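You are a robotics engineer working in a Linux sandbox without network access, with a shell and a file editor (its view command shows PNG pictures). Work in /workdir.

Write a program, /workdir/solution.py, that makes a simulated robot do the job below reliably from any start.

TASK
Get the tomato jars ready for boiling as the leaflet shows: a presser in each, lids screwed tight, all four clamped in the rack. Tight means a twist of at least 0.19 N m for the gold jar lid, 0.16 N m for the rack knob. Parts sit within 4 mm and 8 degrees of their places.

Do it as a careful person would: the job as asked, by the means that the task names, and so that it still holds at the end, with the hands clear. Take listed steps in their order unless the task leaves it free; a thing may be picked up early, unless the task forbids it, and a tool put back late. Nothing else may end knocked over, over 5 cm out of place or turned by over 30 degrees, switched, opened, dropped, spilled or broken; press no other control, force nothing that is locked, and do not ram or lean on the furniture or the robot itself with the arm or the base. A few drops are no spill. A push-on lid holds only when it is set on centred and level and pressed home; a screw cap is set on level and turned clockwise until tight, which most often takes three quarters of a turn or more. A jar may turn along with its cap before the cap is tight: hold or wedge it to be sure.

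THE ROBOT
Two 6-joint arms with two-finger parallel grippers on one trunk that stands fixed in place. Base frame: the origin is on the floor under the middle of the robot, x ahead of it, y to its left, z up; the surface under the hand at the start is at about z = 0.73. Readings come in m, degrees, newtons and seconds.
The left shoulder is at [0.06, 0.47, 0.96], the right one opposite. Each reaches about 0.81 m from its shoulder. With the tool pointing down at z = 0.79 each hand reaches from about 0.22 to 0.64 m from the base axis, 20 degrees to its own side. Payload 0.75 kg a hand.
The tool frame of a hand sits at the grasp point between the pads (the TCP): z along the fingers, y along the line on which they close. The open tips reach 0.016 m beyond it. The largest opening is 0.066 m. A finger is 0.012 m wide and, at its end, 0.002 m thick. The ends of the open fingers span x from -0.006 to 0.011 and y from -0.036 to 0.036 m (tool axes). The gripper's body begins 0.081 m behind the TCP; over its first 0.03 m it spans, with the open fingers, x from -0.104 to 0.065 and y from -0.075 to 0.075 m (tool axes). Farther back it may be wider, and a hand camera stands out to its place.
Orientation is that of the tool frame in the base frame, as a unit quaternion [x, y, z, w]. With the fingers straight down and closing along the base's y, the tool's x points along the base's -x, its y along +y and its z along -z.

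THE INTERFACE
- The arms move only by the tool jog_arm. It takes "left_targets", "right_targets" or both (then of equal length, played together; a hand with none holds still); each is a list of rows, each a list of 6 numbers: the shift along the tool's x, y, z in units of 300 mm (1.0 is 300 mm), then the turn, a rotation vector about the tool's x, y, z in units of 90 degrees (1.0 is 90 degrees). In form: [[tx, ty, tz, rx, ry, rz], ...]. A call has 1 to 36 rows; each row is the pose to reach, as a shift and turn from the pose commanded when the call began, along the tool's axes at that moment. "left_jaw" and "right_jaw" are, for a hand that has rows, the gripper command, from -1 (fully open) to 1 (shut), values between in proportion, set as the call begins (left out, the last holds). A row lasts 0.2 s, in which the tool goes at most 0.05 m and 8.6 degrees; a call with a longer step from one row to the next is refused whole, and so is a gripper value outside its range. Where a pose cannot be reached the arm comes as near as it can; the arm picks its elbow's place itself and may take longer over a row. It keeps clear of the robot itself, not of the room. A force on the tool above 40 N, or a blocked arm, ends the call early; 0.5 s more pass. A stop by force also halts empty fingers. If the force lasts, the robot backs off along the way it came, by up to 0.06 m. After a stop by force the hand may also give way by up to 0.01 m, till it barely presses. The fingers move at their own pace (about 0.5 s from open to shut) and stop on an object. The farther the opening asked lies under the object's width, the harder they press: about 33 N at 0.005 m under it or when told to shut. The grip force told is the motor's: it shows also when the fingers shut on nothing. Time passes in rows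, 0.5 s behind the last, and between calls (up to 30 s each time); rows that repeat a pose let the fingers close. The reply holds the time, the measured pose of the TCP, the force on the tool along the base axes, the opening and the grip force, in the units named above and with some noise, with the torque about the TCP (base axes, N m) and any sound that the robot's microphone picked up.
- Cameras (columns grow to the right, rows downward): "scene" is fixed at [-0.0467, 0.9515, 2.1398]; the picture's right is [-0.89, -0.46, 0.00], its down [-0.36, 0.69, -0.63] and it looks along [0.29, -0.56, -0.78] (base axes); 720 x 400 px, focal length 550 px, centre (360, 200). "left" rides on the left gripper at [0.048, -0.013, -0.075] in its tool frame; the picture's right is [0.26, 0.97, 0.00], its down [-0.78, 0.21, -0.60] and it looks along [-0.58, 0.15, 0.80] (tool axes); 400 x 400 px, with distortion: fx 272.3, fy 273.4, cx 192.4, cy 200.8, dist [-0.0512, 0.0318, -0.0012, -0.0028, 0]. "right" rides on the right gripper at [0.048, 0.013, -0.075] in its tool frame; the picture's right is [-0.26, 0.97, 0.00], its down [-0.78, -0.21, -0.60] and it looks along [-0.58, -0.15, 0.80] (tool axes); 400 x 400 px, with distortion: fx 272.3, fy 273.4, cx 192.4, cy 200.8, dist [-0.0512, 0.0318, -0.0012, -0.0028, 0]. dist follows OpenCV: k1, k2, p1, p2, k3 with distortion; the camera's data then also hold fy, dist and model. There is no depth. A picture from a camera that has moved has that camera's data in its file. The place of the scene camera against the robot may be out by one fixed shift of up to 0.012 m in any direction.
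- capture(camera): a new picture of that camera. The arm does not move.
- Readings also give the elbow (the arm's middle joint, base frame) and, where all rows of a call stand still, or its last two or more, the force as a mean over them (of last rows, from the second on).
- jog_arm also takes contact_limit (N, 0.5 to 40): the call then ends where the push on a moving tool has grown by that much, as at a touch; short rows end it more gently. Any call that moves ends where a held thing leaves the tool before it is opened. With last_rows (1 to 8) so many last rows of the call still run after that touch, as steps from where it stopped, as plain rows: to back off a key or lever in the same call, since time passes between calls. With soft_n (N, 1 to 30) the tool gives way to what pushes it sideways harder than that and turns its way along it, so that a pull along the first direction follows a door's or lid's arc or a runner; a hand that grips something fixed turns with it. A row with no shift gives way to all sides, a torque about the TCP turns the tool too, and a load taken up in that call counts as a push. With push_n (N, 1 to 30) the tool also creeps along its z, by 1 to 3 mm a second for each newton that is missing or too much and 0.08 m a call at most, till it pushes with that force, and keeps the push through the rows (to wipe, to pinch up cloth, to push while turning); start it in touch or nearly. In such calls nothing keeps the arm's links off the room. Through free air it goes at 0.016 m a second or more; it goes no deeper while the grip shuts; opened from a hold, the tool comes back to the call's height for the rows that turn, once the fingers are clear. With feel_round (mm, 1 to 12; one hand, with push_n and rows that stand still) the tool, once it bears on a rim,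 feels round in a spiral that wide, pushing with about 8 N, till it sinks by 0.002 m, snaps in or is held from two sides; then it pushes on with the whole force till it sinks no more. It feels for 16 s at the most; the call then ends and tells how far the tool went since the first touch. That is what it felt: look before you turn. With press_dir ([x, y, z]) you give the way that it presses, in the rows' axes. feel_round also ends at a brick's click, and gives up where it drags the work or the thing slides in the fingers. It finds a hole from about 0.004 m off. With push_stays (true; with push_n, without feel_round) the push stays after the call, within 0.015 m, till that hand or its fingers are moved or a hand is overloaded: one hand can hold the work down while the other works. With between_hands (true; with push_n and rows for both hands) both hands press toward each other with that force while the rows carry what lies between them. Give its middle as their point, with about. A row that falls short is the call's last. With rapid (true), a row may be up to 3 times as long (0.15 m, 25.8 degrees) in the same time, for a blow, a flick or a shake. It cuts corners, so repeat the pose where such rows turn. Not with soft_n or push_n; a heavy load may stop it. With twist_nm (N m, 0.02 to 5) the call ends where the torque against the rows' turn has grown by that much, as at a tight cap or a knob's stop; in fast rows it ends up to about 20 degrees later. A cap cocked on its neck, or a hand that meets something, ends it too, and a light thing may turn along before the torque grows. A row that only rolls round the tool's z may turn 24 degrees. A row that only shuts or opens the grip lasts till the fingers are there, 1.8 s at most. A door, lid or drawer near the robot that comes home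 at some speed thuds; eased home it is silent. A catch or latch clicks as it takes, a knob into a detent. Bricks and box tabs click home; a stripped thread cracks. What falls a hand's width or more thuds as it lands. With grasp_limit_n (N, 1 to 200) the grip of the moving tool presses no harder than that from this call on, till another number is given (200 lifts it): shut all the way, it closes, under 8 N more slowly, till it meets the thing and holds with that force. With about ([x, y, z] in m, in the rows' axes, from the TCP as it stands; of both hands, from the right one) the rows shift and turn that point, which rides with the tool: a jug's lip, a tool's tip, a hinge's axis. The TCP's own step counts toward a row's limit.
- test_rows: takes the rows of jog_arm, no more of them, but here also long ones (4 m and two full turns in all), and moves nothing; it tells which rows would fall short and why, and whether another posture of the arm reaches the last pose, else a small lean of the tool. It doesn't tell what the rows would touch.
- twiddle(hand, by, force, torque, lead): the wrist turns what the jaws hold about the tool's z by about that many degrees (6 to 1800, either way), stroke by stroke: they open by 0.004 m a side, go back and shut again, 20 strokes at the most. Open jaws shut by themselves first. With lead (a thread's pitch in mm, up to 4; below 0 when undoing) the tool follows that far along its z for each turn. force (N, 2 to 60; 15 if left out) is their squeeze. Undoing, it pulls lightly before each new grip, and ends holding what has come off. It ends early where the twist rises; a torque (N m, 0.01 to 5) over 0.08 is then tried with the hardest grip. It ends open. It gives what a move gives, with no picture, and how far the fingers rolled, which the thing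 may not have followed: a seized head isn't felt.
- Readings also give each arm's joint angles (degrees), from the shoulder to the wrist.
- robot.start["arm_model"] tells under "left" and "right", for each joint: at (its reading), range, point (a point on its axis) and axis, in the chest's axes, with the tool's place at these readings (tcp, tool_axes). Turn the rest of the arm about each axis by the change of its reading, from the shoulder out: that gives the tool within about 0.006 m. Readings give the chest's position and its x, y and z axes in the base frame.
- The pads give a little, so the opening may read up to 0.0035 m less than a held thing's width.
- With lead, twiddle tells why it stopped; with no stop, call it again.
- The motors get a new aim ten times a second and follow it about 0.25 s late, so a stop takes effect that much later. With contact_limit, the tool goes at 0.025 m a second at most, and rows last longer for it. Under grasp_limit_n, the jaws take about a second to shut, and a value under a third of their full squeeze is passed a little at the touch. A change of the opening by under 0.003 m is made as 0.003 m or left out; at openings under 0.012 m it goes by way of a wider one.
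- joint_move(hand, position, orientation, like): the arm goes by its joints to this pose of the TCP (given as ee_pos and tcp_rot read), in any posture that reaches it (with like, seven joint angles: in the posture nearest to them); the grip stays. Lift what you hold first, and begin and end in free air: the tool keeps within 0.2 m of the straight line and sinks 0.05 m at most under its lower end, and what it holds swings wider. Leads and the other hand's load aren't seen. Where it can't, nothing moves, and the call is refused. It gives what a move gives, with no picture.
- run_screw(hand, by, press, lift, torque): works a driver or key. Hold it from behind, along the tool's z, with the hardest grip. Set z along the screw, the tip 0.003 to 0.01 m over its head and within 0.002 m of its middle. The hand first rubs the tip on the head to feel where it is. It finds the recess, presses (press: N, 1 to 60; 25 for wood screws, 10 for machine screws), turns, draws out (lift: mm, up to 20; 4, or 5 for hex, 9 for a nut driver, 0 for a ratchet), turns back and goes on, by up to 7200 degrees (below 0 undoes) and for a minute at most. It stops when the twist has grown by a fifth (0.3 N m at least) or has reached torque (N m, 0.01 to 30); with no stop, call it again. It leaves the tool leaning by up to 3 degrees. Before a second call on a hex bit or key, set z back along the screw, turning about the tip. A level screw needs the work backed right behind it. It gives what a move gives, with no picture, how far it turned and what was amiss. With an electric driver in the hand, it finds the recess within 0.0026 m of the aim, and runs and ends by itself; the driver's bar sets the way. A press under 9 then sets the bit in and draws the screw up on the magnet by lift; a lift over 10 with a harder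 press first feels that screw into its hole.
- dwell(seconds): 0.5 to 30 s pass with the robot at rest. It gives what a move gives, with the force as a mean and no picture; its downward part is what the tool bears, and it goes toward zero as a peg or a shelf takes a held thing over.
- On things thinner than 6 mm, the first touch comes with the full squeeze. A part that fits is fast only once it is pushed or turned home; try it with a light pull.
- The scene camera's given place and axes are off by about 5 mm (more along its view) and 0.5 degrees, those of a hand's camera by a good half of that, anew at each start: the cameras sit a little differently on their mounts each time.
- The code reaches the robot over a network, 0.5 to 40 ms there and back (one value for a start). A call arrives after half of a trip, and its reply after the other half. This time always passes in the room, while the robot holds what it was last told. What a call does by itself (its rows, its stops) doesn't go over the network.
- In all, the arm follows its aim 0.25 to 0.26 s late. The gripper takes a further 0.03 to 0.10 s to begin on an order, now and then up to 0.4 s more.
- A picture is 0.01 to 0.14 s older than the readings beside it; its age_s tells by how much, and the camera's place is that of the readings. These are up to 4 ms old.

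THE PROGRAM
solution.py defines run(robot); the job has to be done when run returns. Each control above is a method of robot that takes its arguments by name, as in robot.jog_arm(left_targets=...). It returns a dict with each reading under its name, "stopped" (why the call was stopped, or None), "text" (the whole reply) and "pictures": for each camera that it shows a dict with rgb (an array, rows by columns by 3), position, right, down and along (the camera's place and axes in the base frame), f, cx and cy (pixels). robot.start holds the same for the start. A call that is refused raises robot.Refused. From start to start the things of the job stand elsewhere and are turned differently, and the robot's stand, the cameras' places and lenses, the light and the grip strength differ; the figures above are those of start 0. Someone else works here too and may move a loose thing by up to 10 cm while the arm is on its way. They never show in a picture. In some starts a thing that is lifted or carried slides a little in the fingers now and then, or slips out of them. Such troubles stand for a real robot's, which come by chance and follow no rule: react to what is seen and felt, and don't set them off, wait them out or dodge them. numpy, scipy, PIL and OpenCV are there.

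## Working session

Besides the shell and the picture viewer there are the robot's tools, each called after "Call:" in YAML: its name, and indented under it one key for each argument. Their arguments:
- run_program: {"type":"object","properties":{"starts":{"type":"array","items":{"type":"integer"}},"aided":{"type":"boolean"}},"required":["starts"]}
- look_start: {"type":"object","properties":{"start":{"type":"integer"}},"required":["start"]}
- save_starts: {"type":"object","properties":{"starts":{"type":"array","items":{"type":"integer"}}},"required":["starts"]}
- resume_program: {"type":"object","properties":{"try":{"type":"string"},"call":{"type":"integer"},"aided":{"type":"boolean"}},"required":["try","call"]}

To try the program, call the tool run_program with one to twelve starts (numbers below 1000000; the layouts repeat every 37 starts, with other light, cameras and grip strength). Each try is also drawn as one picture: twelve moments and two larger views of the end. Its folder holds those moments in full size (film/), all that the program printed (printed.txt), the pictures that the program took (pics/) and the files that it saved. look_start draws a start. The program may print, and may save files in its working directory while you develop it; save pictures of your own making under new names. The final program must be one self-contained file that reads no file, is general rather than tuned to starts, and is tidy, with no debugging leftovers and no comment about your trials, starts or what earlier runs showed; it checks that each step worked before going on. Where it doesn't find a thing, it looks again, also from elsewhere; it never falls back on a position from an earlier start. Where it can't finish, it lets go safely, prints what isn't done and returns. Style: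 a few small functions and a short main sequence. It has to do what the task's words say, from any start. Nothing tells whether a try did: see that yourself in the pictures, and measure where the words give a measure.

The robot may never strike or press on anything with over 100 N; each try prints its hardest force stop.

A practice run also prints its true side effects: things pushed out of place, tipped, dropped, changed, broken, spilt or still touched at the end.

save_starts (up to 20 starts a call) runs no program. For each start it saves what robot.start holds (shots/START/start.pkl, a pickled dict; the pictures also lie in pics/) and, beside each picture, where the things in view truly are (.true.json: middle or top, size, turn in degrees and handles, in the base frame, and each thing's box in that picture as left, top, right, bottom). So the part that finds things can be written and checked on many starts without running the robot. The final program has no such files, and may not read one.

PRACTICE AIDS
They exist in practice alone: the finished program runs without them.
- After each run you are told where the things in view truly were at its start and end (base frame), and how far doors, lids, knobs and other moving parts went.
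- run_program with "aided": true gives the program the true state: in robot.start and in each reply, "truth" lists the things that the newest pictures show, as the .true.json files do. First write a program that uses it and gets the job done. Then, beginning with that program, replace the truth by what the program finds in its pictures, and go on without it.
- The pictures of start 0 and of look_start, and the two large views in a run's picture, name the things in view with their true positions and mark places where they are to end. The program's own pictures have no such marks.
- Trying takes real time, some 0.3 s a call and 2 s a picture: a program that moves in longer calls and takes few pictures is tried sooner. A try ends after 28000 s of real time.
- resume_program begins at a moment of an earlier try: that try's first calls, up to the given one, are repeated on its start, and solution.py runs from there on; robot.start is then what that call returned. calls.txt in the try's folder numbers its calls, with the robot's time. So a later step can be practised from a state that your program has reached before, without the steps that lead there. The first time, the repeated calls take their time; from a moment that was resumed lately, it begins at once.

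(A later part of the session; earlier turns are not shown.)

Call:
run_program:
  starts: [37,39,41,43,46,54]
  aided: true

```text
start 37: the program ran to its end; ended at 2699 s after 1457 calls; force stops 1, the hardest at 45 N; side effects: none; picture: runs/045_start37/film.png
truly, at the start (base frame, m): boiling rack middle [0.456, -0.041, 0.794], turned -93.0 degrees; small tomato jar middle [0.481, 0.145, 0.779], turned -45.0 degrees; jar presser middle [0.402, 0.113, 0.746], turned -90.0 degrees; small tomato jar middle [0.591, 0.274, 0.779], turned 78.0 degrees; jar presser middle [0.309, 0.285, 0.738], turned 3.0 degrees; small tomato jar middle [0.634, 0.146, 0.779], turned 171.0 degrees; jar presser middle [0.386, 0.323, 0.746], turned -43.0 degrees; small tomato jar middle [0.488, 0.314, 0.779], turned -77.0 degrees; jar presser middle [0.275, 0.18, 0.738], turned -7.0 degrees; clamp plate middle [0.595, -0.251, 0.748], turned -92.0 degrees; gold jar lid middle [0.403, -0.304, 0.744], turned 41.0 degrees; gold jar lid middle [0.252, -0.263, 0.736], turned 178.0 degrees; gold jar lid middle [0.56, -0.376, 0.744], turned 90.0 degrees; gold jar lid middle [0.489, -0.306, 0.744], turned -92.0 degrees; rack knob middle [0.468, -0.21, 0.748], turned -93.0 degrees; jar lid board middle [0.513, -0.302, 0.734], turned -92.0 degrees
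truly, at the end (base frame, m): boiling rack middle [0.312, -0.039, 0.794], turned -48.0 degrees; small tomato jar middle [0.308, -0.102, 0.778], turned 154.0 degrees; jar presser middle [0.246, -0.034, 0.807], turned 136.0 degrees; small tomato jar middle [0.315, 0.026, 0.778], turned -119.0 degrees; jar presser middle [0.378, -0.041, 0.807], turned -132.0 degrees; small tomato jar middle [0.247, -0.035, 0.778], turned -1.0 degrees; small tomato jar middle [0.378, -0.041, 0.778], turned 6.0 degrees; clamp plate middle [0.312, -0.038, 0.832], turned -50.0 degrees; gold jar lid middle [0.308, -0.102, 0.815], turned -56.0 degrees; gold jar lid middle [0.378, -0.041, 0.815], turned -55.0 degrees; gold jar lid middle [0.247, -0.035, 0.815], turned 12.0 degrees; gold jar lid middle [0.315, 0.026, 0.815], turned 151.0 degrees; rack knob middle [0.312, -0.039, 0.852], turned -53.0 degrees; tomato jar board middle [0.515, 0.215, 0.734], turned -90.0 degrees; jar lid board middle [0.513, -0.302, 0.734], turned -92.0 degrees
TEST shifted 3 [ 42.31 -47.99   0.  ]
Trouble: a jar does not sit right
Trouble: a jar is no longer where it was
Lid 1 is tight at 0.27 N m.
TEST shifted 15 [  5.67 -49.75   0.  ]
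Trouble: the right arm does not get where it should
Lid 2 is tight at 0.32 N m.
Lid 3 is tight at 0.24 N m.
Lid 4 is tight at 0.33 N m.
Trouble: a clamp plate is no longer where it was
TEST shifted 20 [ 42.84 -20.98   0.  ]
Trouble: the rack has moved
The knob is tight at 0.28 N m.

start 39: the program ran to its end; ended at 3224 s after 1735 calls; force stops 1, the hardest at 42 N; side effects: none; picture: runs/045_start39/film.png
truly, at the start (base frame, m): boiling rack middle [0.53, -0.045, 0.794], turned -90.0 degrees; small tomato jar middle [0.525, 0.13, 0.779], turned -90.0 degrees; jar presser middle [0.57, 0.316, 0.746], turned 134.0 degrees; small tomato jar middle [0.571, 0.237, 0.779], turned 10.0 degrees; jar presser middle [0.32, 0.317, 0.738], turned 122.0 degrees; small tomato jar middle [0.668, 0.117, 0.779], turned 80.0 degrees; jar presser middle [0.35, 0.186, 0.738], turned -10.0 degrees; small tomato jar middle [0.677, 0.211, 0.779], turned 128.0 degrees; jar presser middle [0.452, 0.317, 0.746], turned -90.0 degrees; clamp plate middle [0.646, -0.222, 0.748], turned 94.0 degrees; gold jar lid middle [0.455, -0.22, 0.744], turned -90.0 degrees; gold jar lid middle [0.449, -0.372, 0.744], turned 106.0 degrees; gold jar lid middle [0.525, -0.193, 0.744], turned -91.0 degrees; gold jar lid middle [0.541, -0.31, 0.744], turned -90.0 degrees; rack knob middle [0.515, -0.39, 0.748], turned -90.0 degrees; jar lid board middle [0.565, -0.305, 0.734], turned -90.0 degrees
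truly, at the end (base frame, m): boiling rack middle [0.309, -0.004, 0.794], turned -69.0 degrees; small tomato jar middle [0.283, -0.063, 0.778], turned -162.0 degrees; small tomato jar middle [0.368, -0.03, 0.778], turned -179.0 degrees; small tomato jar middle [0.25, 0.021, 0.778], turned -25.0 degrees; small tomato jar middle [0.337, 0.054, 0.778], turned -21.0 degrees; clamp plate middle [0.309, -0.004, 0.832], turned 134.0 degrees; gold jar lid middle [0.283, -0.063, 0.815], turned -176.0 degrees; gold jar lid middle [0.368, -0.03, 0.815], turned 3.0 degrees; gold jar lid middle [0.25, 0.021, 0.815], turned -152.0 degrees; gold jar lid middle [0.337, 0.054, 0.815], turned -158.0 degrees; rack knob middle [0.309, -0.004, 0.852], turned -34.0 degrees; tomato jar board middle [0.565, 0.215, 0.734], turned -90.0 degrees; jar lid board middle [0.565, -0.305, 0.734], turned -90.0 degrees
TEST shifted 6 [ -8.28 -90.64   0.  ]
Trouble: a presser does not go into its seat
Trouble: the rack does not slide
Trouble: the rack does not slide
TEST shifted 13 [ 12.73 -38.36   0.  ]
Trouble: the rack has moved
Lid 1 is tight at 0.25 N m.
Lid 2 is tight at 0.31 N m.
Lid 3 is tight at 0.24 N m.
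Trouble: a lid does not get tight
Lid 4 is tight at 0.30 N m.
TEST shifted 20 [46.02 14.29  0.  ]
Trouble: the grip on the knob failed
The knob is tight at 0.32 N m.

start 41: the program ran to its end; ended at 2668 s after 1446 calls; force stops 2, the hardest at 42 N; side effects: none; picture: runs/045_start41/film.png
truly, at the start (base frame, m): boiling rack middle [0.446, -0.036, 0.794], turned -90.0 degrees; small tomato jar middle [0.482, 0.121, 0.779], turned -107.0 degrees; jar presser middle [0.363, 0.111, 0.743], turned 73.0 degrees; small tomato jar middle [0.566, 0.318, 0.779], turned -99.0 degrees; jar presser middle [0.271, 0.229, 0.738], turned 127.0 degrees; small tomato jar middle [0.608, 0.197, 0.779], turned -52.0 degrees; jar presser middle [0.402, 0.249, 0.746], turned -90.0 degrees; small tomato jar middle [0.491, 0.221, 0.779], turned 35.0 degrees; jar presser middle [0.36, 0.32, 0.743], turned -127.0 degrees; clamp plate middle [0.594, -0.25, 0.748], turned -90.0 degrees; gold jar lid middle [0.405, -0.22, 0.744], turned -90.0 degrees; gold jar lid middle [0.258, -0.342, 0.736], turned -47.0 degrees; gold jar lid middle [0.487, -0.22, 0.744], turned -90.0 degrees; gold jar lid middle [0.585, -0.36, 0.744], turned -130.0 degrees; rack knob middle [0.465, -0.39, 0.748], turned -90.0 degrees; tomato jar board middle [0.515, 0.215, 0.734], turned -90.0 degrees
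truly, at the end (base frame, m): boiling rack middle [0.321, -0.034, 0.794], turned -90.0 degrees; small tomato jar middle [0.366, 0.012, 0.778], turned 45.0 degrees; small tomato jar middle [0.273, -0.079, 0.778], turned 159.0 degrees; small tomato jar middle [0.274, 0.013, 0.778], turned 106.0 degrees; small tomato jar middle [0.365, -0.079, 0.778], turned 96.0 degrees; clamp plate middle [0.321, -0.034, 0.832], turned 73.0 degrees; gold jar lid middle [0.273, -0.079, 0.815], turned -173.0 degrees; gold jar lid middle [0.365, -0.079, 0.815], turned -174.0 degrees; gold jar lid middle [0.366, 0.012, 0.815], turned 106.0 degrees; gold jar lid middle [0.274, 0.013, 0.815], turned 179.0 degrees; rack knob middle [0.302, -0.011, 0.834], turned -34.0 degrees; jar lid board middle [0.515, -0.305, 0.734], turned -90.0 degrees; tomato jar board middle [0.515, 0.215, 0.734], turned -90.0 degrees
TEST shifted 10 [  4.13 -70.3    0.  ]
Trouble: the rack does not slide
TEST shifted 12 [ 45.28 -61.43   0.  ]
Trouble: a lid does not sit right
Trouble: the rack does not slide
Trouble: a lid is no longer where it was
Lid 1 is tight at 0.25 N m.
Lid 2 is tight at 0.29 N m.
Lid 3 is tight at 0.22 N m.
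Lid 4 is tight at 0.24 N m.
TEST shifted 19 [ 41.91 -43.7    0.  ]
Trouble: a knob does not sit right
Trouble: a knob is no longer where it was
Trouble: no knob is to be seen
Trouble: no knob is to be seen
Trouble: a knob is no longer where it was
Trouble: a knob is no longer where it was
Not done: knob

start 43: the program ran to its end; ended at 2652 s after 1397 calls; force stops 3, the hardest at 56 N; side effects: none; picture: runs/045_start43/film.png
truly, at the start (base frame, m): boiling rack middle [0.441, -0.101, 0.794], turned -92.0 degrees; small tomato jar middle [0.476, 0.084, 0.779], turned -90.0 degrees; jar presser middle [0.369, 0.068, 0.745], turned -48.0 degrees; small tomato jar middle [0.484, 0.226, 0.779], turned -103.0 degrees; jar presser middle [0.291, 0.276, 0.738], turned -161.0 degrees; small tomato jar middle [0.559, 0.121, 0.779], turned -49.0 degrees; jar presser middle [0.324, 0.154, 0.738], turned -100.0 degrees; small tomato jar middle [0.598, 0.255, 0.779], turned -137.0 degrees; jar presser middle [0.404, 0.271, 0.746], turned -90.0 degrees; clamp plate middle [0.594, -0.3, 0.748], turned -90.0 degrees; gold jar lid middle [0.405, -0.27, 0.744], turned -90.0 degrees; gold jar lid middle [0.45, -0.373, 0.744], turned 114.0 degrees; gold jar lid middle [0.487, -0.27, 0.744], turned -90.0 degrees; gold jar lid middle [0.556, -0.426, 0.744], turned -76.0 degrees; rack knob middle [0.465, -0.44, 0.748], turned -90.0 degrees; tomato jar board middle [0.516, 0.168, 0.734], turned -90.0 degrees
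truly, at the end (base frame, m): boiling rack middle [0.287, -0.057, 0.794], turned -71.0 degrees; small tomato jar middle [0.259, -0.116, 0.778], turned -172.0 degrees; small tomato jar middle [0.345, -0.086, 0.778], turned -45.0 degrees; small tomato jar middle [0.23, -0.028, 0.778], turned -143.0 degrees; small tomato jar middle [0.317, 0.002, 0.778], turned 72.0 degrees; jar presser middle [0.317, 0.003, 0.807], turned 131.0 degrees; clamp plate middle [0.287, -0.057, 0.832], turned 45.0 degrees; gold jar lid middle [0.345, -0.086, 0.815], turned -146.0 degrees; gold jar lid middle [0.259, -0.116, 0.815], turned 29.0 degrees; gold jar lid middle [0.317, 0.002, 0.815], turned -159.0 degrees; gold jar lid middle [0.23, -0.028, 0.815], turned -64.0 degrees; rack knob middle [0.287, -0.057, 0.852], turned -29.0 degrees; tomato jar board middle [0.516, 0.169, 0.734], turned -90.0 degrees; jar lid board middle [0.515, -0.355, 0.734], turned -90.0 degrees; orange t-shirt middle [0.627, 0.458, 0.767], its own corners (two of the hem, then the upper outer ends) [[0.559, 0.456, 0.738], [0.615, 0.46, 0.737], [0.659, 0.363, 0.737], [0.572, 0.535, 0.737]], the middle of its top edge [0.73, 0.447, 0.738], 21% lying open; small wash basket middle [0.63, 0.448, 0.763], turned -90.0 degrees
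TEST shifted 5 [ 48.   -42.29   0.  ]
Trouble: a jar does not go into its seat
TEST shifted 13 [ 46.06 -34.32   0.  ]
Trouble: a lid does not go into its seat
Lid 1 is tight at 0.27 N m.
Lid 2 is tight at 0.30 N m.
Lid 3 is tight at 0.27 N m.
Lid 4 is tight at 0.28 N m.
TEST shifted 19 [  4.66 -41.09   0.  ]
Trouble: the rack has moved
The knob is tight at 0.31 N m.

start 46: the program ran to its end; ended at 2243 s after 1210 calls; force stops 2, the hardest at 41 N; side effects: none; picture: runs/045_start46/film.png
truly, at the start (base frame, m): boiling rack middle [0.48, 0.105, 0.794], turned -90.0 degrees; small tomato jar middle [0.499, 0.288, 0.779], turned -167.0 degrees; jar presser middle [0.369, 0.275, 0.745], turned -83.0 degrees; small tomato jar middle [0.511, 0.427, 0.779], turned 68.0 degrees; jar presser middle [0.339, 0.334, 0.738], turned 94.0 degrees; small tomato jar middle [0.605, 0.46, 0.779], turned 154.0 degrees; jar presser middle [0.376, 0.487, 0.746], turned 87.0 degrees; small tomato jar middle [0.613, 0.363, 0.779], turned 87.0 degrees; jar presser middle [0.294, 0.415, 0.738], turned -28.0 degrees; clamp plate middle [0.592, -0.099, 0.748], turned -88.0 degrees; gold jar lid middle [0.388, -0.243, 0.744], turned -83.0 degrees; gold jar lid middle [0.208, -0.056, 0.736], turned -27.0 degrees; gold jar lid middle [0.592, -0.248, 0.744], turned 67.0 degrees; gold jar lid middle [0.483, -0.115, 0.744], turned -158.0 degrees; rack knob middle [0.469, -0.244, 0.748], turned -88.0 degrees; tomato jar board middle [0.515, 0.365, 0.734], turned -90.0 degrees
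truly, at the end (base frame, m): boiling rack middle [0.322, 0.073, 0.794], turned -96.0 degrees; small tomato jar middle [0.27, 0.033, 0.778], turned -14.0 degrees; small tomato jar middle [0.364, 0.021, 0.778], turned -117.0 degrees; jar presser middle [0.271, 0.033, 0.807], turned -98.0 degrees; small tomato jar middle [0.372, 0.114, 0.778], turned -24.0 degrees; small tomato jar middle [0.283, 0.123, 0.778], turned -77.0 degrees; jar presser middle [0.363, 0.021, 0.807], turned 155.0 degrees; clamp plate middle [0.323, 0.073, 0.832], turned -59.0 degrees; gold jar lid middle [0.27, 0.033, 0.815], turned 178.0 degrees; gold jar lid middle [0.364, 0.021, 0.815], turned -131.0 degrees; gold jar lid middle [0.283, 0.123, 0.815], turned 4.0 degrees; gold jar lid middle [0.372, 0.114, 0.815], turned 98.0 degrees; rack knob middle [0.431, 0.093, 0.747], turned -76.0 degrees; tomato jar board middle [0.515, 0.365, 0.734], turned -90.0 degrees; jar lid board middle [0.516, -0.158, 0.734], turned -87.0 degrees
TEST shifted 10 [69.29 61.86  0.  ]
TEST shifted 11 [65.94 13.72  0.  ]
Lid 1 is tight at 0.28 N m.
Lid 2 is tight at 0.28 N m.
Lid 3 is tight at 0.25 N m.
Lid 4 is tight at 0.24 N m.
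TEST shifted 20 [53.07 50.72  0.  ]
Trouble: the knob is not on the post
Trouble: the knob is not on the post
Trouble: the knob is not on the post
Trouble: the knob is not on the post
Trouble: the knob is not on the post
Trouble: the knob is not on the post
Not done: tightening the knob

start 54: the program ran to its end; ended at 2020 s after 983 calls; force stops 0; side effects: none; picture: runs/045_start54/film.png
truly, at the start (base frame, m): boiling rack middle [0.487, 0.004, 0.794], turned -95.0 degrees; small tomato jar middle [0.357, 0.161, 0.776], turned 91.0 degrees; jar presser middle [0.665, 0.265, 0.744], turned -117.0 degrees; small tomato jar middle [0.475, 0.347, 0.779], turned -2.0 degrees; jar presser middle [0.402, 0.231, 0.746], turned -90.0 degrees; small tomato jar middle [0.569, 0.247, 0.779], turned 120.0 degrees; jar presser middle [0.324, 0.238, 0.738], turned 101.0 degrees; small tomato jar middle [0.591, 0.347, 0.779], turned 141.0 degrees; jar presser middle [0.371, 0.358, 0.746], turned -77.0 degrees; clamp plate middle [0.594, -0.2, 0.748], turned -90.0 degrees; gold jar lid middle [0.406, -0.196, 0.744], turned 95.0 degrees; gold jar lid middle [0.372, -0.319, 0.744], turned 36.0 degrees; gold jar lid middle [0.487, -0.17, 0.744], turned -90.0 degrees; gold jar lid middle [0.59, -0.348, 0.744], turned -159.0 degrees; tomato jar board middle [0.515, 0.265, 0.734], turned -90.0 degrees; jar lid board middle [0.515, -0.255, 0.734], turned -90.0 degrees
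truly, at the end (base frame, m): boiling rack middle [0.333, 0.012, 0.794], turned -99.0 degrees; small tomato jar middle [0.282, -0.025, 0.778], turned 57.0 degrees; jar presser middle [0.296, 0.064, 0.807], turned 132.0 degrees; small tomato jar middle [0.372, -0.041, 0.778], turned 144.0 degrees; jar presser middle [0.385, 0.05, 0.807], turned -118.0 degrees; small tomato jar middle [0.296, 0.065, 0.778], turned 81.0 degrees; jar presser middle [0.282, -0.025, 0.807], turned 64.0 degrees; small tomato jar middle [0.386, 0.05, 0.778], turned 51.0 degrees; jar presser middle [0.371, -0.042, 0.807], turned -68.0 degrees; clamp plate middle [0.594, -0.2, 0.748], turned -90.0 degrees; gold jar lid middle [0.282, -0.025, 0.819], turned 115.0 degrees; gold jar lid middle [0.372, -0.041, 0.819], turned 96.0 degrees; gold jar lid middle [0.386, 0.05, 0.819], turned -67.0 degrees; gold jar lid middle [0.322, -0.005, 0.765], turned 150.0 degrees; rack knob middle [0.467, -0.305, 0.748], turned 142.0 degrees; tomato jar board middle [0.514, 0.265, 0.734], turned -90.0 degrees
Trouble: a jar is no longer where it was
TEST shifted 6 [ -7.68 -46.58   0.  ]
Trouble: a presser does not go into its seat
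TEST shifted 13 [35.7 29.7  0. ]
Trouble: a lid does not go into its seat
Trouble: a lid does not sit right
Trouble: a lid is no longer where it was
Trouble: no lid is to be seen
Trouble: no lid is to be seen
Trouble: no lid is to be seen
Not done: lid 4
```

```bash
cd /workdir && ls && wc -l src/*.py && ls runs | tail -20
```

```text
ang.py
build.py
core.py
data.py
dv.py
e10.py
e11.py
e12.py
e12a.py
e13.py
e14.py
e15.py
e16.py
e3.py
e9.py
ed.py
final.py
keep.sh
lg.py
mc.sh
mont.py
o1.txt
o2.txt
o3.txt
o4.txt
old
p1.py
p2.py
p3.py
p4.py
pics
plan.py
runs
shots
solution.py
src
start0
t30.py
t31.py
t32.py
t33.py
t34.py
t35.py
t36.py
t37.py
t38.py
t39.py
t40.py
t41.py
t42.py
t43.py
t44.py
t45.py
t46.py
t47.py
t48.py
t49.py
t50.py
t51.py
t52.py
t53.py
t54.py
t55.py
t56.py
t57.py
t58.py
t59.py
t60.py
t61.py
t62.py
t63.py
t64.py
t65.py
t66.py
t67.py
t68.py
t69.py
t70.py
tr.py
v
   85 src/a_base.py
  249 src/b_arm.py
  105 src/c_view.py
  172 src/d_rack.py
   99 src/dev.py
  204 src/e_things.py
  287 src/f_bench.py
    8 src/final.py
  209 src/g_handling.py
  300 src/h_job.py
 1718 total
042_start21
042_start22
042_start24
042_start25
042_start26
043_start21
044_start42
044_start45
044_start51
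044_start53
044_start57
044_start59
044_start63
044_start7
045_start37
045_start39
045_start41
045_start43
045_start46
045_start54
```

```bash
cd /workdir && cat src/f_bench.py src/h_job.py
```

```text
# ---------------------------------------------------------------- what stands where

CUPS = np.array([(1, -1, 0), (-1, -1, 0), (1, 1, 0), (-1, 1, 0)]) * 0.046
EASIEST_YAW = -15  # the cups are numbered so that the rack's turn is nearest to this
PARTS = {PLATE: 1, JAR: 4, LID: 4, KNOB: 1, PRESSER: 4}
SURVEY = [(0.23, 0.04), (0.42, 0), (0.48, 0.15), (0.68, 0.15), (0.68, 0.4), (0.48, 0.4), (0.28, 0.33), (0.2, 0.2)]
WORK_SPOT, FAR_SPOT = np.array([0.3, 0, TABLE]), np.array([0.53, 0, TABLE])
BOARD_TOP, BOARD_COLOUR = TABLE + 0.008, (0.365, -0.2)
CLUTTER_TOP = TABLE + 0.075
PLINTH_FRONT, PLINTH_TOP, WAIST_RADIUS = 0.185, TABLE + 0.095, 0.098
SPOTTED, ON_TABLE, UNMOVED = (4, 4, 4, 6, 6), (6, 6, 5, 12, 12), (2, 2, 0.5, 0.5, 0.5)
IN_RACK, IN_CUP, ON_THREAD = (1.5, 1.5, 2, 3, 3), (0.5, 0.5, 0.5, 0.1, 0.1), (1.5, 1.5, 3, 0.3, 0.3)


@dataclass(eq=False)
class Thing:
    kind: Kind
    place: np.ndarray

    @property
    def foot(self):
        return self.place[:3, 3]

    @property
    def face(self):
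        """Middle of the first of its circles, which the pictures tell best."""
        return carry(self.place, UP * self.kind.rings[0][1])

    @property
    def tilt(self):
        return np.degrees(np.arccos(min(self.place[2, 2], 1)))

    @property
    def fallen(self):
        return self.kind is JAR and self.tilt > 45

    @property
    def points(self):
        return carry(self.place, body_points(self.kind))

    def straighten(self):
        self.place = pose(self.face - UP * self.kind.rings[0][1])


class Bench:
    """The arms and all that they know of the table."""

    def __init__(self, robot):
        self.arms = Arm(robot, "left"), Arm(robot, "right")
        self.rack, self.ground, self.rack_views = None, None, (None, None)
        self.loose, self.packed = [], {}

    def other(self, arm):
        return self.arms[arm is self.arms[0]]

    def arm_for(self, point):
        """The arm nearer to that point, once the other is out of its way."""
        arm = min(self.arms, key=lambda arm: apart(arm.shoulder, point))
        park(self.other(arm))
        return arm

    def seat(self, kind, cup):
        """Where a thing of that kind belongs, over that cup or (None) on the post."""
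        middle = self.rack.foot if cup is None else carry(self.rack.place, CUPS[cup])
        return np.r_[middle[:2], TABLE + kind.seat]

    @property
    def stowed(self):
        """All that is in the rack, sitting right or not."""
        return [*self.packed.values(),
                *(thing for thing in self.loose if apart(thing.foot, self.rack.foot) < RACK.radius)]

    def shift_rack(self, place):
        change = place @ np.linalg.inv(self.rack.place)
        for thing in *self.stowed, self.rack:
            thing.place = change @ thing.place

    def heights(self, without=()):
        """Map of how high things stand."""
        heights = self.ground.copy()
        for thing in self.rack, *self.packed.values(), *self.loose:
            if thing not in without:
                np.maximum.at(heights, cells(thing.points), thing.points[:, 2])
        return cv2.morphologyEx(heights, cv2.MORPH_CLOSE, disc(CELL))


def cells(points):
    return tuple(np.clip(np.int32((points[:, :2] - MAP[0, 0]) / CELL + 0.5), 0, np.array(MAP.shape[:2]) - 1).T)


def block(low, high, step):
    lines = [np.linspace(a, b, int(np.ceil((b - a) / step)) + 1) for a, b in zip(low, high)]
    return np.stack(np.meshgrid(*lines), -1).reshape(-1, 3)


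@cache
def body_points(kind):
    parts = []
    for radius, top in kind.body:
        flat = block((-radius, -radius, 0), (radius, radius, 0), CELL)
        flat = flat[np.hypot(*flat.T[:2]) <= radius]
        wall = ring(int(7 * radius / CELL)) * radius
        parts += [flat, flat + UP * top, *(wall + UP * height for height in np.arange(0, top, CELL))]
    return np.concatenate(parts)


@cache
def hand_points(gap):
    """Points that fill the fingers, the camera and the gripper's body (tool axes)."""
    parts = [block(low, high, 7) / 1000 for low, high in HAND_BLOCKS]
    for z in np.arange(16, -76, -4):
        x0, x1, y0, y1 = (np.interp(-z, -FINGER_SECTIONS[:, 0], column) for column in FINGER_SECTIONS.T[1:])
        parts += [on_finger(block((x0, y0, z), (x1, y1, z), 5), gap, side) for side in (-1, 1)]
    return np.concatenate(parts)


def park(arm):
    """Wait at the side, with the work spot in view."""
    goal = viewpoint(arm, WORK_SPOT, pointing(90 * arm.mirror, 25), 0.46)
    if np.abs(difference(goal, arm.pose) / [1, 1, 1, 500, 500, 500]).max() > 0.03:
        if arm.pose[2, 3] < SAFE_HEIGHT:
            arm.rise(SAFE_HEIGHT)
        arm.move(goal, within=0.02, gap=FULL_GAP)


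def calibrate_arms(bench):
    racks = []
    for arm in bench.arms:
        park(bench.other(arm))
        racks.append(gauge_rack(arm))
    park(bench.arms[1])
    middle = racks[0][:3, 3]
    view = look_at(bench.arms[0], middle)
    over, _ = sight_rack(view, middle)
    if over is None or apart(rack_middle(view, over), middle) > 0.004:
        raise Trouble("the rack moved while it was measured")
    bench.rack = Thing(RACK, agree(bench.arms, racks))


def fit_rim(bench, views, shift=0, spread=(4, 4, 0.3, 0.1, 0.1)):
    """Fit the part of the rack's rim that the things in it do not hide, that far from its last place."""
    hiding = [thing.points[::5] + shift for thing in bench.stowed]
    return fit(RACK, [view.without(hiding) for view in views], pose(bench.rack.foot + shift), spread)


def measure_rack(bench, views, wide=False):
    """Find the rack by its rim and its turn by its holes; tell whether the views show it."""
    place, support = fit_rim(bench, views)
    if support < 0.5 and wide:
        shifts = block((-0.12, -0.12, 0), (0.12, 0.12, 0), 0.015)
        place, support = max((fit_rim(bench, views, shift) for shift in shifts), key=lambda each: each[1])
    log("rack", place[:2, 3] * 1000, round(support, 2))
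    if support < 0.5:
        return False
    dots = np.concatenate([dark_dots(view, place[:3, 3], RACK.radius) for view in views]) - place[:2, 3]
    nodes = dots[np.hypot(*dots.T) < 5.5 * HOLE_PITCH] @ [1, 1j] / HOLE_PITCH
    last = heading(bench.rack.place[:3, 0])
    yaws = (last if bench.stowed else EASIEST_YAW) + np.arange(-45, 45, 0.2)
    turned = np.exp(-1j * np.radians(yaws))[:, None] * nodes
    hits = np.exp(-np.abs(turned - turned.round()) ** 2 / 0.08 ** 2).sum(1)
    bench.shift_rack(rack_frame(*place[:2, 3], yaws[hits.argmax()] if hits.max() > 8 else last))
    return True


def inspect_rack(bench, arm):
    """Look closely at the rack, and farther round if it is gone from its place. Returns the views."""
    for _ in range(3):
        views = [look_at(arm, bench.rack.foot + 0.04 * UP, swing, lean, distance=0.22)
                 for swing, lean in ((35, 10), (-35, -5))]
        if measure_rack(bench, views):
            return views
        measure_rack(bench, [look_at(arm, bench.rack.foot, swing, distance=0.36) for swing in (-40, 0, 40)], True)
    raise Trouble("the rack could not be found again")


def ground_heights(bench, views):
    """Map of the bare table, the boards, the robot's own body and whatever else stands about."""
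    def shown(colour, height):
        seen = np.zeros(MAP.shape[:2], bool)
        for view in views:
            off = np.linalg.norm((tones(view) - view.arm.table_tone)[..., :2] - colour, axis=2)
            mask = cv2.morphologyEx(np.uint8(off < 0.065) & view.free, cv2.MORPH_OPEN, np.ones((5, 5)))
            seen |= view.sample(mask, view.pixels(map_at(height)), cv2.INTER_NEAREST) > 0
        return seen

    bare, board = shown((0, 0), TABLE), shown(BOARD_COLOUR, BOARD_TOP)
    clutter = ~bare & ~board
    for thing in bench.rack, *bench.loose:
        distances = np.linalg.norm(MAP - (thing.foot + thing.face)[:2] / 2, axis=2)
        clutter &= distances > thing.kind.radius + 0.02
        bare |= (distances < RACK.radius) & (thing.kind is RACK)
    nearest = ndimage.distance_transform_edt(~bare & ~board, return_distances=False, return_indices=True)
    heights = np.where(board[tuple(nearest)], BOARD_TOP, TABLE).astype(np.float32)
    clutter = cv2.dilate(cv2.morphologyEx(np.uint8(clutter), cv2.MORPH_OPEN, disc(0.022)), disc(0.008))
    heights[clutter > 0] = CLUTTER_TOP
    heights[MAP[..., 0] < PLINTH_FRONT] = PLINTH_TOP
    for arm in bench.arms:
        heights[np.linalg.norm(MAP - arm.shoulder[:2], axis=2) < WAIST_RADIUS] = arm.shoulder[2]
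    return heights


def lying(point, yaw):
    """Pose of a jar that lies on its side at that point, with its mouth toward yaw."""
    axes = turn(UP * yaw) @ turn([0, 90, 0])
    return pose(point + UP * JAR.radius - axes[:, 2] * JAR.body[0][1] / 2, axes)


def fit_fallen(views, spot):
    """Fit a jar that lies on its side: first its filling, then the end that has the neck."""
    def best(guesses, starts):
        return max((fit(JAR, views, guess, SPOTTED, guess[:3, :3], starts) for guess in guesses),
                   key=lambda each: each[1])

    place, _ = best([lying(spot, yaw) for yaw in range(0, 360, 24)], 3)
    return best([place, place @ pose(UP * (2 * JAR.rings[0][1] - JAR.wall), turn([180, 0, 0]))], 4)


def identify(views, kind, spot):
    """The pose of a thing of that kind at that spot, and how sure it is."""
    rim = spot + UP * kind.rings[0][1] + kind.radius * ring(8)
    views = [view for view in views if view.sees(view.pixels(rim)).mean() > 0.6
             and unit(view.camera[:3, 3] - spot)[2] > 0.55]
    if not views:
        return pose(spot), 0
    fits = [fit(kind, views, pose(spot), SPOTTED, starts=4)]
    if kind is JAR and fits[0][1] < 0.66:
        fits.append(fit_fallen(views, spot))
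    return max(fits, key=lambda each: each[1])


def find(views, kind, level, known):
    """Things of that kind that the views show at that level beside the known things, the surest first."""
    found = [identify(views, kind, spot) for spot in candidates(views, kind, level)
             if all(apart(spot, thing.face) > thing.kind.radius + kind.radius / 2 for thing in known)]
    return [Thing(kind, place) for place, support in sorted(found, key=lambda each: -each[1])
            if support > 0.55 and tint(kind, views, place) > 0.3]


def take_stock(bench, views):
    """Note the loose parts on the table; look in and on the rack for those that are missing."""
    bench.loose = [thing for thing in bench.loose if thing in bench.stowed]
    for level, in_rack in (0.005, False), (0.005, True), (0.08, True), (0.03, True):
        for kind, count in PARTS.items():
            alike = [thing for thing in (*bench.packed.values(), *bench.loose) if thing.kind is kind]
            if len(alike) < count:
                known = alike if in_rack else [bench.rack, *bench.loose]
                bench.loose += find(views, kind, TABLE + level, known)[:count - len(alike)]


def survey(bench):
    """Look over the whole table, from other sides too if a part is missing, and note what stands where."""
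    views = []
    for swing in (0, 35):
        for arm in bench.arms:
            park(bench.other(arm))
            views += [look_at(arm, np.array([x, -arm.mirror * y, TABLE]), swing, -10, distance=0.36) for x, y in SURVEY]
        measure_rack(bench, views, True)
        take_stock(bench, views)
        if len(bench.loose) + len(bench.packed) == sum(PARTS.values()):
            break
    bench.ground = ground_heights(bench, views)
    log("survey", [(t.kind.name[0], *np.int32(t.foot[:2] * 1000).tolist()) for t in bench.loose])


def refit(thing, views, spread, starts=1):
    """Correct the thing's pose by the views; tell whether they show it."""
    place, support = fit(thing.kind, views, thing.place, spread, thing.place[:3, :3], starts)
    log("  fit", thing.kind.name, place[:3, 3] * 1000, round(Thing(thing.kind, place).tilt, 1), round(support, 2), round(tint(thing.kind, views, place), 2))
    seen = support > 0.5 and tint(thing.kind, views, place) > 0.3
    if seen:
        thing.place = place
    return seen


def examine(bench, arm, thing):
    """Measure a loose thing from close by."""
    aim = carry(thing.place, UP * thing.kind.height / 2)
    views = [look_at(arm, aim, swing, lean, distance=0.15) for swing, lean in ((30, 15), (-30, -10))]
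    if thing.fallen:
        thing.place, _ = fit_fallen(views, (thing.foot + thing.face) / 2 - UP * JAR.radius)
    if not refit(thing, views, ON_TABLE, starts=16):
        bench.loose.remove(thing)
        raise Trouble(f"a {thing.kind.name} is no longer where it was")
    if thing.tilt < 3:
        thing.straighten()


# ---------------------------------------------------------------- the steps of the job

RACK_EASING = 0.005
FINGERTIPS = 0.016
STROKE = 324
LID_PRESS, LID_TWIST, LID_PITCH, THREAD_DRAG = 32.5, 0.19, 0.004, 0.025
WEDGE_PUSH, WEDGE_TILT = 8.5, 0.8
KNOB_PRESS, KNOB_TWIST = 8, 0.16


def slide_route(bench, spot):
    """Two straight legs, as rows of points, along which the rack stays clear of the boards."""
    room, start = room_in(bench.ground), bench.rack.foot

    def cost(legs):
        route = np.concatenate(legs)
        tightness = np.maximum(RACK.radius + 0.025 - room[cells(route[1:])], 0)
        return np.linalg.norm(np.diff(route, axis=0), axis=1) @ (1 + (tightness / 0.005) ** 2)

    bends = (start + spot) / 2 + block((-0.1, -0.1, 0), (0.1, 0.1, 0), 0.01)
    return min(((np.linspace(start, bend, 20), np.linspace(bend, spot, 20)) for bend in bends), key=cost)


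def clear_route(bench, legs):
    route = cKDTree(np.concatenate(legs)[:, :2])
    for thing in bench.loose:
        if thing not in bench.stowed and route.query(thing.points[:, :2])[0].min() < RACK.radius + 0.005:
            arm = bench.arm_for(thing.foot)
            examine(bench, arm, thing)
            set_aside(bench, arm, thing)


def fetch_rack(bench):
    """Slide the rack, by its post, to where the wrists can turn straight over it."""
    spot = free_spot(bench, bench.rack, WORK_SPOT, 0.005, bench.loose)
    if apart(spot, bench.rack.foot) < 0.025 or any(thing.kind is PLATE for thing in bench.stowed):
        return
    clear_route(bench, slide_route(bench, spot))
    arm = bench.arm_for(bench.rack.foot)
    inspect_rack(bench, arm)
    tool = plan_grasp(bench, arm, bench.rack, pose(spot), RACK.leans)
    if tool is None:
        if bench.packed:
            return
        raise Trouble("the rack cannot be gripped where it is")
    pick(bench, arm, bench.rack, tool)
    grip = shifted(arm.pose, UP * RACK_EASING - bench.rack.foot)
    for leg in slide_route(bench, spot):
        stopped = arm.glide(shifted(grip, leg[-1]), speed=0.01)
        bench.shift_rack(pose(np.r_[(arm.pose @ arm.held)[:2, 3], TABLE], bench.rack.place[:3, :3]))
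        log("  slid", leg[-1] * 1000, (arm.pose @ arm.held)[:3, 3] * 1000, arm.reply[arm.name + "_ft_force"])
        if stopped or apart(bench.rack.foot, leg[-1]) > 0.025:
            raise Trouble("the rack does not slide")
    lower(arm, TABLE, 0)
    release(arm)
    bench.rack_views = arm, inspect_rack(bench, arm)
    if apart(spot, bench.rack.foot) > 0.025:
        raise Trouble("the rack is not where it was slid to")


def view_rack(bench, arm):
    """Fresh views of the rack by that arm, with the rack at its work spot."""
    if bench.rack_views[0] is not arm:
        bench.rack_views = arm, inspect_rack(bench, arm)
    return bench.rack_views[1]


def rack_unmoved(bench, arm):
    """Whether the waiting arm still sees the rack where it was."""
    place, support = fit_rim(bench, [bench.other(arm).look()], spread=(2, 2, 1, 0.2, 0.2))
    log("  watch", (place[:3, 3] - bench.rack.foot) * 1000, round(support, 2))
    return support > 0.25 and apart(place[:3, 3], bench.rack.foot) < 0.008


def seat_for(bench, views, kind, cup):
    """Where a thing of that kind has to go, given how the jar stands in that cup."""
    seat = bench.seat(kind, cup)
    if (JAR, cup) in bench.packed:
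        seat[:2] = fit(JAR, views, pose(bench.seat(JAR, cup)), IN_CUP, starts=0)[0][:2, 3]
    return seat


def choose_arm(bench, thing, seat):
    """The arm nearer to the thing; if the seat is too hard for it, it passes the thing to the other."""
    arm, kind, maps = bench.arm_for(thing.foot), thing.kind, maps_around(bench, thing, seat)
    if any(best_turn(arm, maps, pose(seat), hold(kind, lean), opening(kind, 0.007))[0] > 5 for lean in kind.leans):
        return arm
    examine(bench, arm, thing)
    set_aside(bench, arm, thing, for_other=True)
    park(arm)
    return bench.other(arm)


def take(bench, arm, thing, seat):
    """Grip a thing so that it can go into that seat; if need be, stand it somewhere else first."""
    for _ in range(4):
        examine(bench, arm, thing)
        tool = None if thing.fallen else plan_grasp(bench, arm, thing, pose(seat), thing.kind.leans)
        if tool is not None:
            return pick(bench, arm, thing, tool)
        set_aside(bench, arm, thing)
    raise Trouble(f"no grip on a {thing.kind.name} suits its seat")


def pack(bench, kind, cup=None):
    """Put a loose thing of that kind into its seat, and see that it is there."""
    fetch_rack(bench)
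    things = [thing for thing in bench.loose if thing.kind is kind]
    if not things:
        raise Trouble(f"no {kind.name} is to be seen")
    thing = min(things, key=lambda thing: (thing not in bench.stowed, thing.fallen,
                                           min(apart(arm.shoulder, thing.foot) for arm in bench.arms)))
    arm = choose_arm(bench, thing, bench.seat(kind, cup))
    seat = seat_for(bench, view_rack(bench, arm), kind, cup)
    take(bench, arm, thing, seat)
    tool = hover(bench, arm, seat, kind.entry - kind.seat + 0.014)
    if not rack_unmoved(bench, arm):
        raise Trouble("the rack has moved")
    arm.move(shifted(tool, UP * (kind.entry - kind.seat + 0.004)), within=0.0008, speed=0.005)
    log("  over", ((arm.pose @ arm.held)[:3, 3] - seat) * 1000)
    insert(arm, seat)
    release(arm).place = pose(seat)
    bench.rack_views = arm, inspect_rack(bench, arm)
    if not refit(thing, bench.rack_views[1], IN_RACK, 8) or thing.tilt > 6:
        raise Trouble(f"a {kind.name} does not sit right")
    thing.straighten()
    miss = thing.foot - bench.seat(kind, cup)
    if np.hypot(*miss[:2]) > 0.007 or abs(miss[2]) > 0.004:
        raise Trouble(f"a {kind.name} is not in its place")
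    bench.loose.remove(thing)
    bench.packed[kind, cup] = thing


def upright(arm, point, roll):
    return arm.rolled(pose(point, pointing(heading(point - arm.shoulder))), roll)


def rub_lid(arm, middle, step, count, push=0):
    """One clockwise stroke of so many steps with the fingertips pressed on the lid; tells the torques read.
    A push (1 outward, -1 inward) also wedges the jar against its cup, mostly by the fingertip
    that travels that way. The stroke ends early if the hand starts to wander off the lid."""
    way = push * unit((middle - arm.shoulder) * [1, 1, 0])
    axes = turn(-WEDGE_TILT * way) @ upright(arm, middle, -step * count / 2)[:3, :3]
    arm.move(pose(middle + UP * 0.006, axes), within=0.001, speed=0.005)
    arm.glide(shifted(arm.pose, UP * (middle[2] - 0.002 - arm.pose[2, 3])), speed=0.003)
    torques = []
    try:
        arm.press(LID_PRESS - arm.caution)
        if push:
            arm.bear(WEDGE_PUSH * way)
        while len(torques) < count and apart(arm.pose[:3, 3], middle) < 0.0065 and arm.pose[2, 3] > middle[2] - 0.007:
            torques.append(arm.twist(step))
        log("  rub", arm.caution, push, (arm.pose[:3, 3] - middle) * 1000, np.array(torques), arm.reply[arm.name + "_ft_force"])
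        arm.caution = max(arm.caution - 0.3, 0)
    except Stopped:
        log("  stopped", np.array(torques))
        arm.caution = min(arm.caution + 1.5, 6)
    middle[2] = np.clip(arm.pose[2, 3], middle[2] - LID_PITCH, middle[2])
    arm.rise(middle[2] + 0.01)
    return torques


def run_lid_down(arm, middle):
    """Turn the lid down its thread, and note the torque that the wrist reads while it runs freely."""
    torques = []
    for _ in range(5):
        torques += rub_lid(arm, middle, STROKE / 12, 12 - len(torques))
        if len(torques) > 9:
            arm.running_torque = min(np.median(torques), arm.running_torque + 0.03)
            return
    raise Trouble("a lid cannot be turned")


def wring_lid(arm, middle):
    """Turn on in short strokes until three of them have met the full twist. Returns the twist reached."""
    twists = [0, 0, 0]
    for push in (1, -1) * 6:
        torques = rub_lid(arm, middle, 9, 6, push)[1:]
        if len(torques) > 2:
            twists.append(np.mean(sorted(torques)[-3:]) - arm.running_torque + THREAD_DRAG)
        log("   twist", round(twists[-1], 3), dev_angle(arm))
        if sorted(twists)[-3] > LID_TWIST:
            break
    return np.mean(sorted(twists)[-3:])


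def is_down(lid):
    return lid.foot[2] < TABLE + LID.seat - LID_PITCH / 4


def tighten_lid(bench, cup):
    """Turn the lid with both fingertips pressed on its top. The push also holds the jar still."""
    fetch_rack(bench)
    lid = bench.packed[LID, cup]
    arm = bench.arm_for(lid.foot)
    if not refit(lid, view_rack(bench, arm), ON_THREAD, 4):
        raise Trouble("a lid is not on its jar")
    bench.rack_views = None, None
    middle = carry(lid.place, UP * LID.height) + UP * FINGERTIPS
    travel(bench, arm, upright(arm, middle + UP * 0.02, -STROKE / 2), gap=0.044)
    dev_angle(arm, True)
    if not rack_unmoved(bench, arm):
        raise Trouble("the rack has moved")
    if not is_down(lid) or arm.running_torque == np.inf:
        run_lid_down(arm, middle)
    twist = wring_lid(arm, middle)
    log("  twist", round(twist, 3))
    arm.rise(SAFE_HEIGHT)
    if not refit(lid, view_rack(bench, arm), ON_THREAD, 4) or not is_down(lid):
        raise Trouble("a lid has not gone down on its thread")
    if twist < LID_TWIST:
        raise Trouble("a lid does not get tight")
    print(f"Lid {cup + 1} is tight at {twist:.2f} N m.")


def screw_knob(arm, idle):
    """One clockwise stroke with the knob in the fingers. Returns the twist at which it came tight, or None."""
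    twists = [0]
    while arm.mirror * arm.q[5] < STROKE / 2 - 1:
        step = 3 if twists[-1] > KNOB_TWIST else 15
        twists.append(arm.twist(min(step, STROKE / 2 - arm.mirror * arm.q[5])) - idle)
        if min(twists[-3:]) > KNOB_TWIST and np.mean(twists[-3:]) > 1.6 * KNOB_TWIST:
            log("  tight", np.array(twists), arm.pose[:3, 3] * 1000)
            return np.mean(twists[-3:])
    log("  stroke", np.array(twists), arm.pose[:3, 3] * 1000)
    return None


def tighten_knob(bench):
    """Run the knob down the post, stroke by stroke, until it clamps the plate."""
    knob = bench.packed[KNOB, None]
    arm = bench.arm_for(knob.foot)
    if not refit(knob, view_rack(bench, arm), ON_THREAD, 4):
        raise Trouble("the knob is not on the post")
    bench.rack_views = None, None
    tool = upright(arm, np.r_[knob.foot[:2], TABLE + KNOB.seat + FINGERTIPS], -STROKE / 2)
    travel(bench, arm, shifted(tool, UP * 0.04), gap=opening(KNOB))
    idle = np.mean([arm.twist(15) for _ in range(6)])
    log("  friction", round(idle, 3))
    if not rack_unmoved(bench, arm):
        raise Trouble("the rack has moved")
    for _ in range(12):
        arm.move(tool, within=0.0008, speed=0.008)
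        if abs(arm.grip(0) - KNOB.width) > 0.004:
            raise Trouble("the grip on the knob failed")
        arm.press(KNOB_PRESS)
        twist = screw_knob(arm, idle)
        arm.grip(opening(KNOB))
        if twist:
            break
    else:
        raise Trouble("the knob does not get tight")
    arm.rise(SAFE_HEIGHT + 0.02)
    seen = refit(knob, view_rack(bench, arm), ON_THREAD, 8)
    if not seen or knob.foot[2] > TABLE + PLATE.seat + PLATE.height + 0.003:
        raise Trouble("the knob has not gone down to the plate")
    print(f"The knob is tight at {twist:.2f} N m.")


def let_go(bench):
    """Put down what the hands still hold, and lift them clear."""
    for arm in bench.arms:
        arm.relax()
        if arm.load not in (None, bench.rack) and abs(arm.gap - arm.load.kind.width) < 0.004:
            with suppress(Trouble, arm.robot.Refused):
                set_down(bench, arm, side_spot(bench, arm, arm.load))
        arm.load = None
        with suppress(Trouble, arm.robot.Refused):
            arm.grip(min(arm.gap + 0.008, FULL_GAP))
            if arm.pose[2, 3] < SAFE_HEIGHT:
                arm.rise(SAFE_HEIGHT)
    bench.rack_views = None, None


def achieve(bench, step, *details):
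    """Do a step; after a trouble, let go, look everything over and try again."""
    for attempt in range(6):
        try:
            if attempt and bench.ground is not None:
                survey(bench)
            log("==", step.__name__, [getattr(d, "name", d) for d in details])
            step(bench, *details)
            return True
        except (Trouble, ValueError, cv2.error, bench.arms[0].robot.Refused) as trouble:
            print(f"Trouble: {trouble}")
            log("TROUBLE", trouble)
            let_go(bench)
    return False


def job_steps():
    steps = [("measuring the rack", calibrate_arms), ("looking over the table", survey)]
    steps += [(f"{kind.name} {cup + 1}", pack, kind, cup) for kind in (JAR, PRESSER, LID) for cup in range(4)]
    steps += [(f"tightening lid {cup + 1}", tighten_lid, cup) for cup in range(4)]
    steps += [(kind.name, pack, kind) for kind in (PLATE, KNOB)] + [("tightening the knob", tighten_knob)]
    return steps
```

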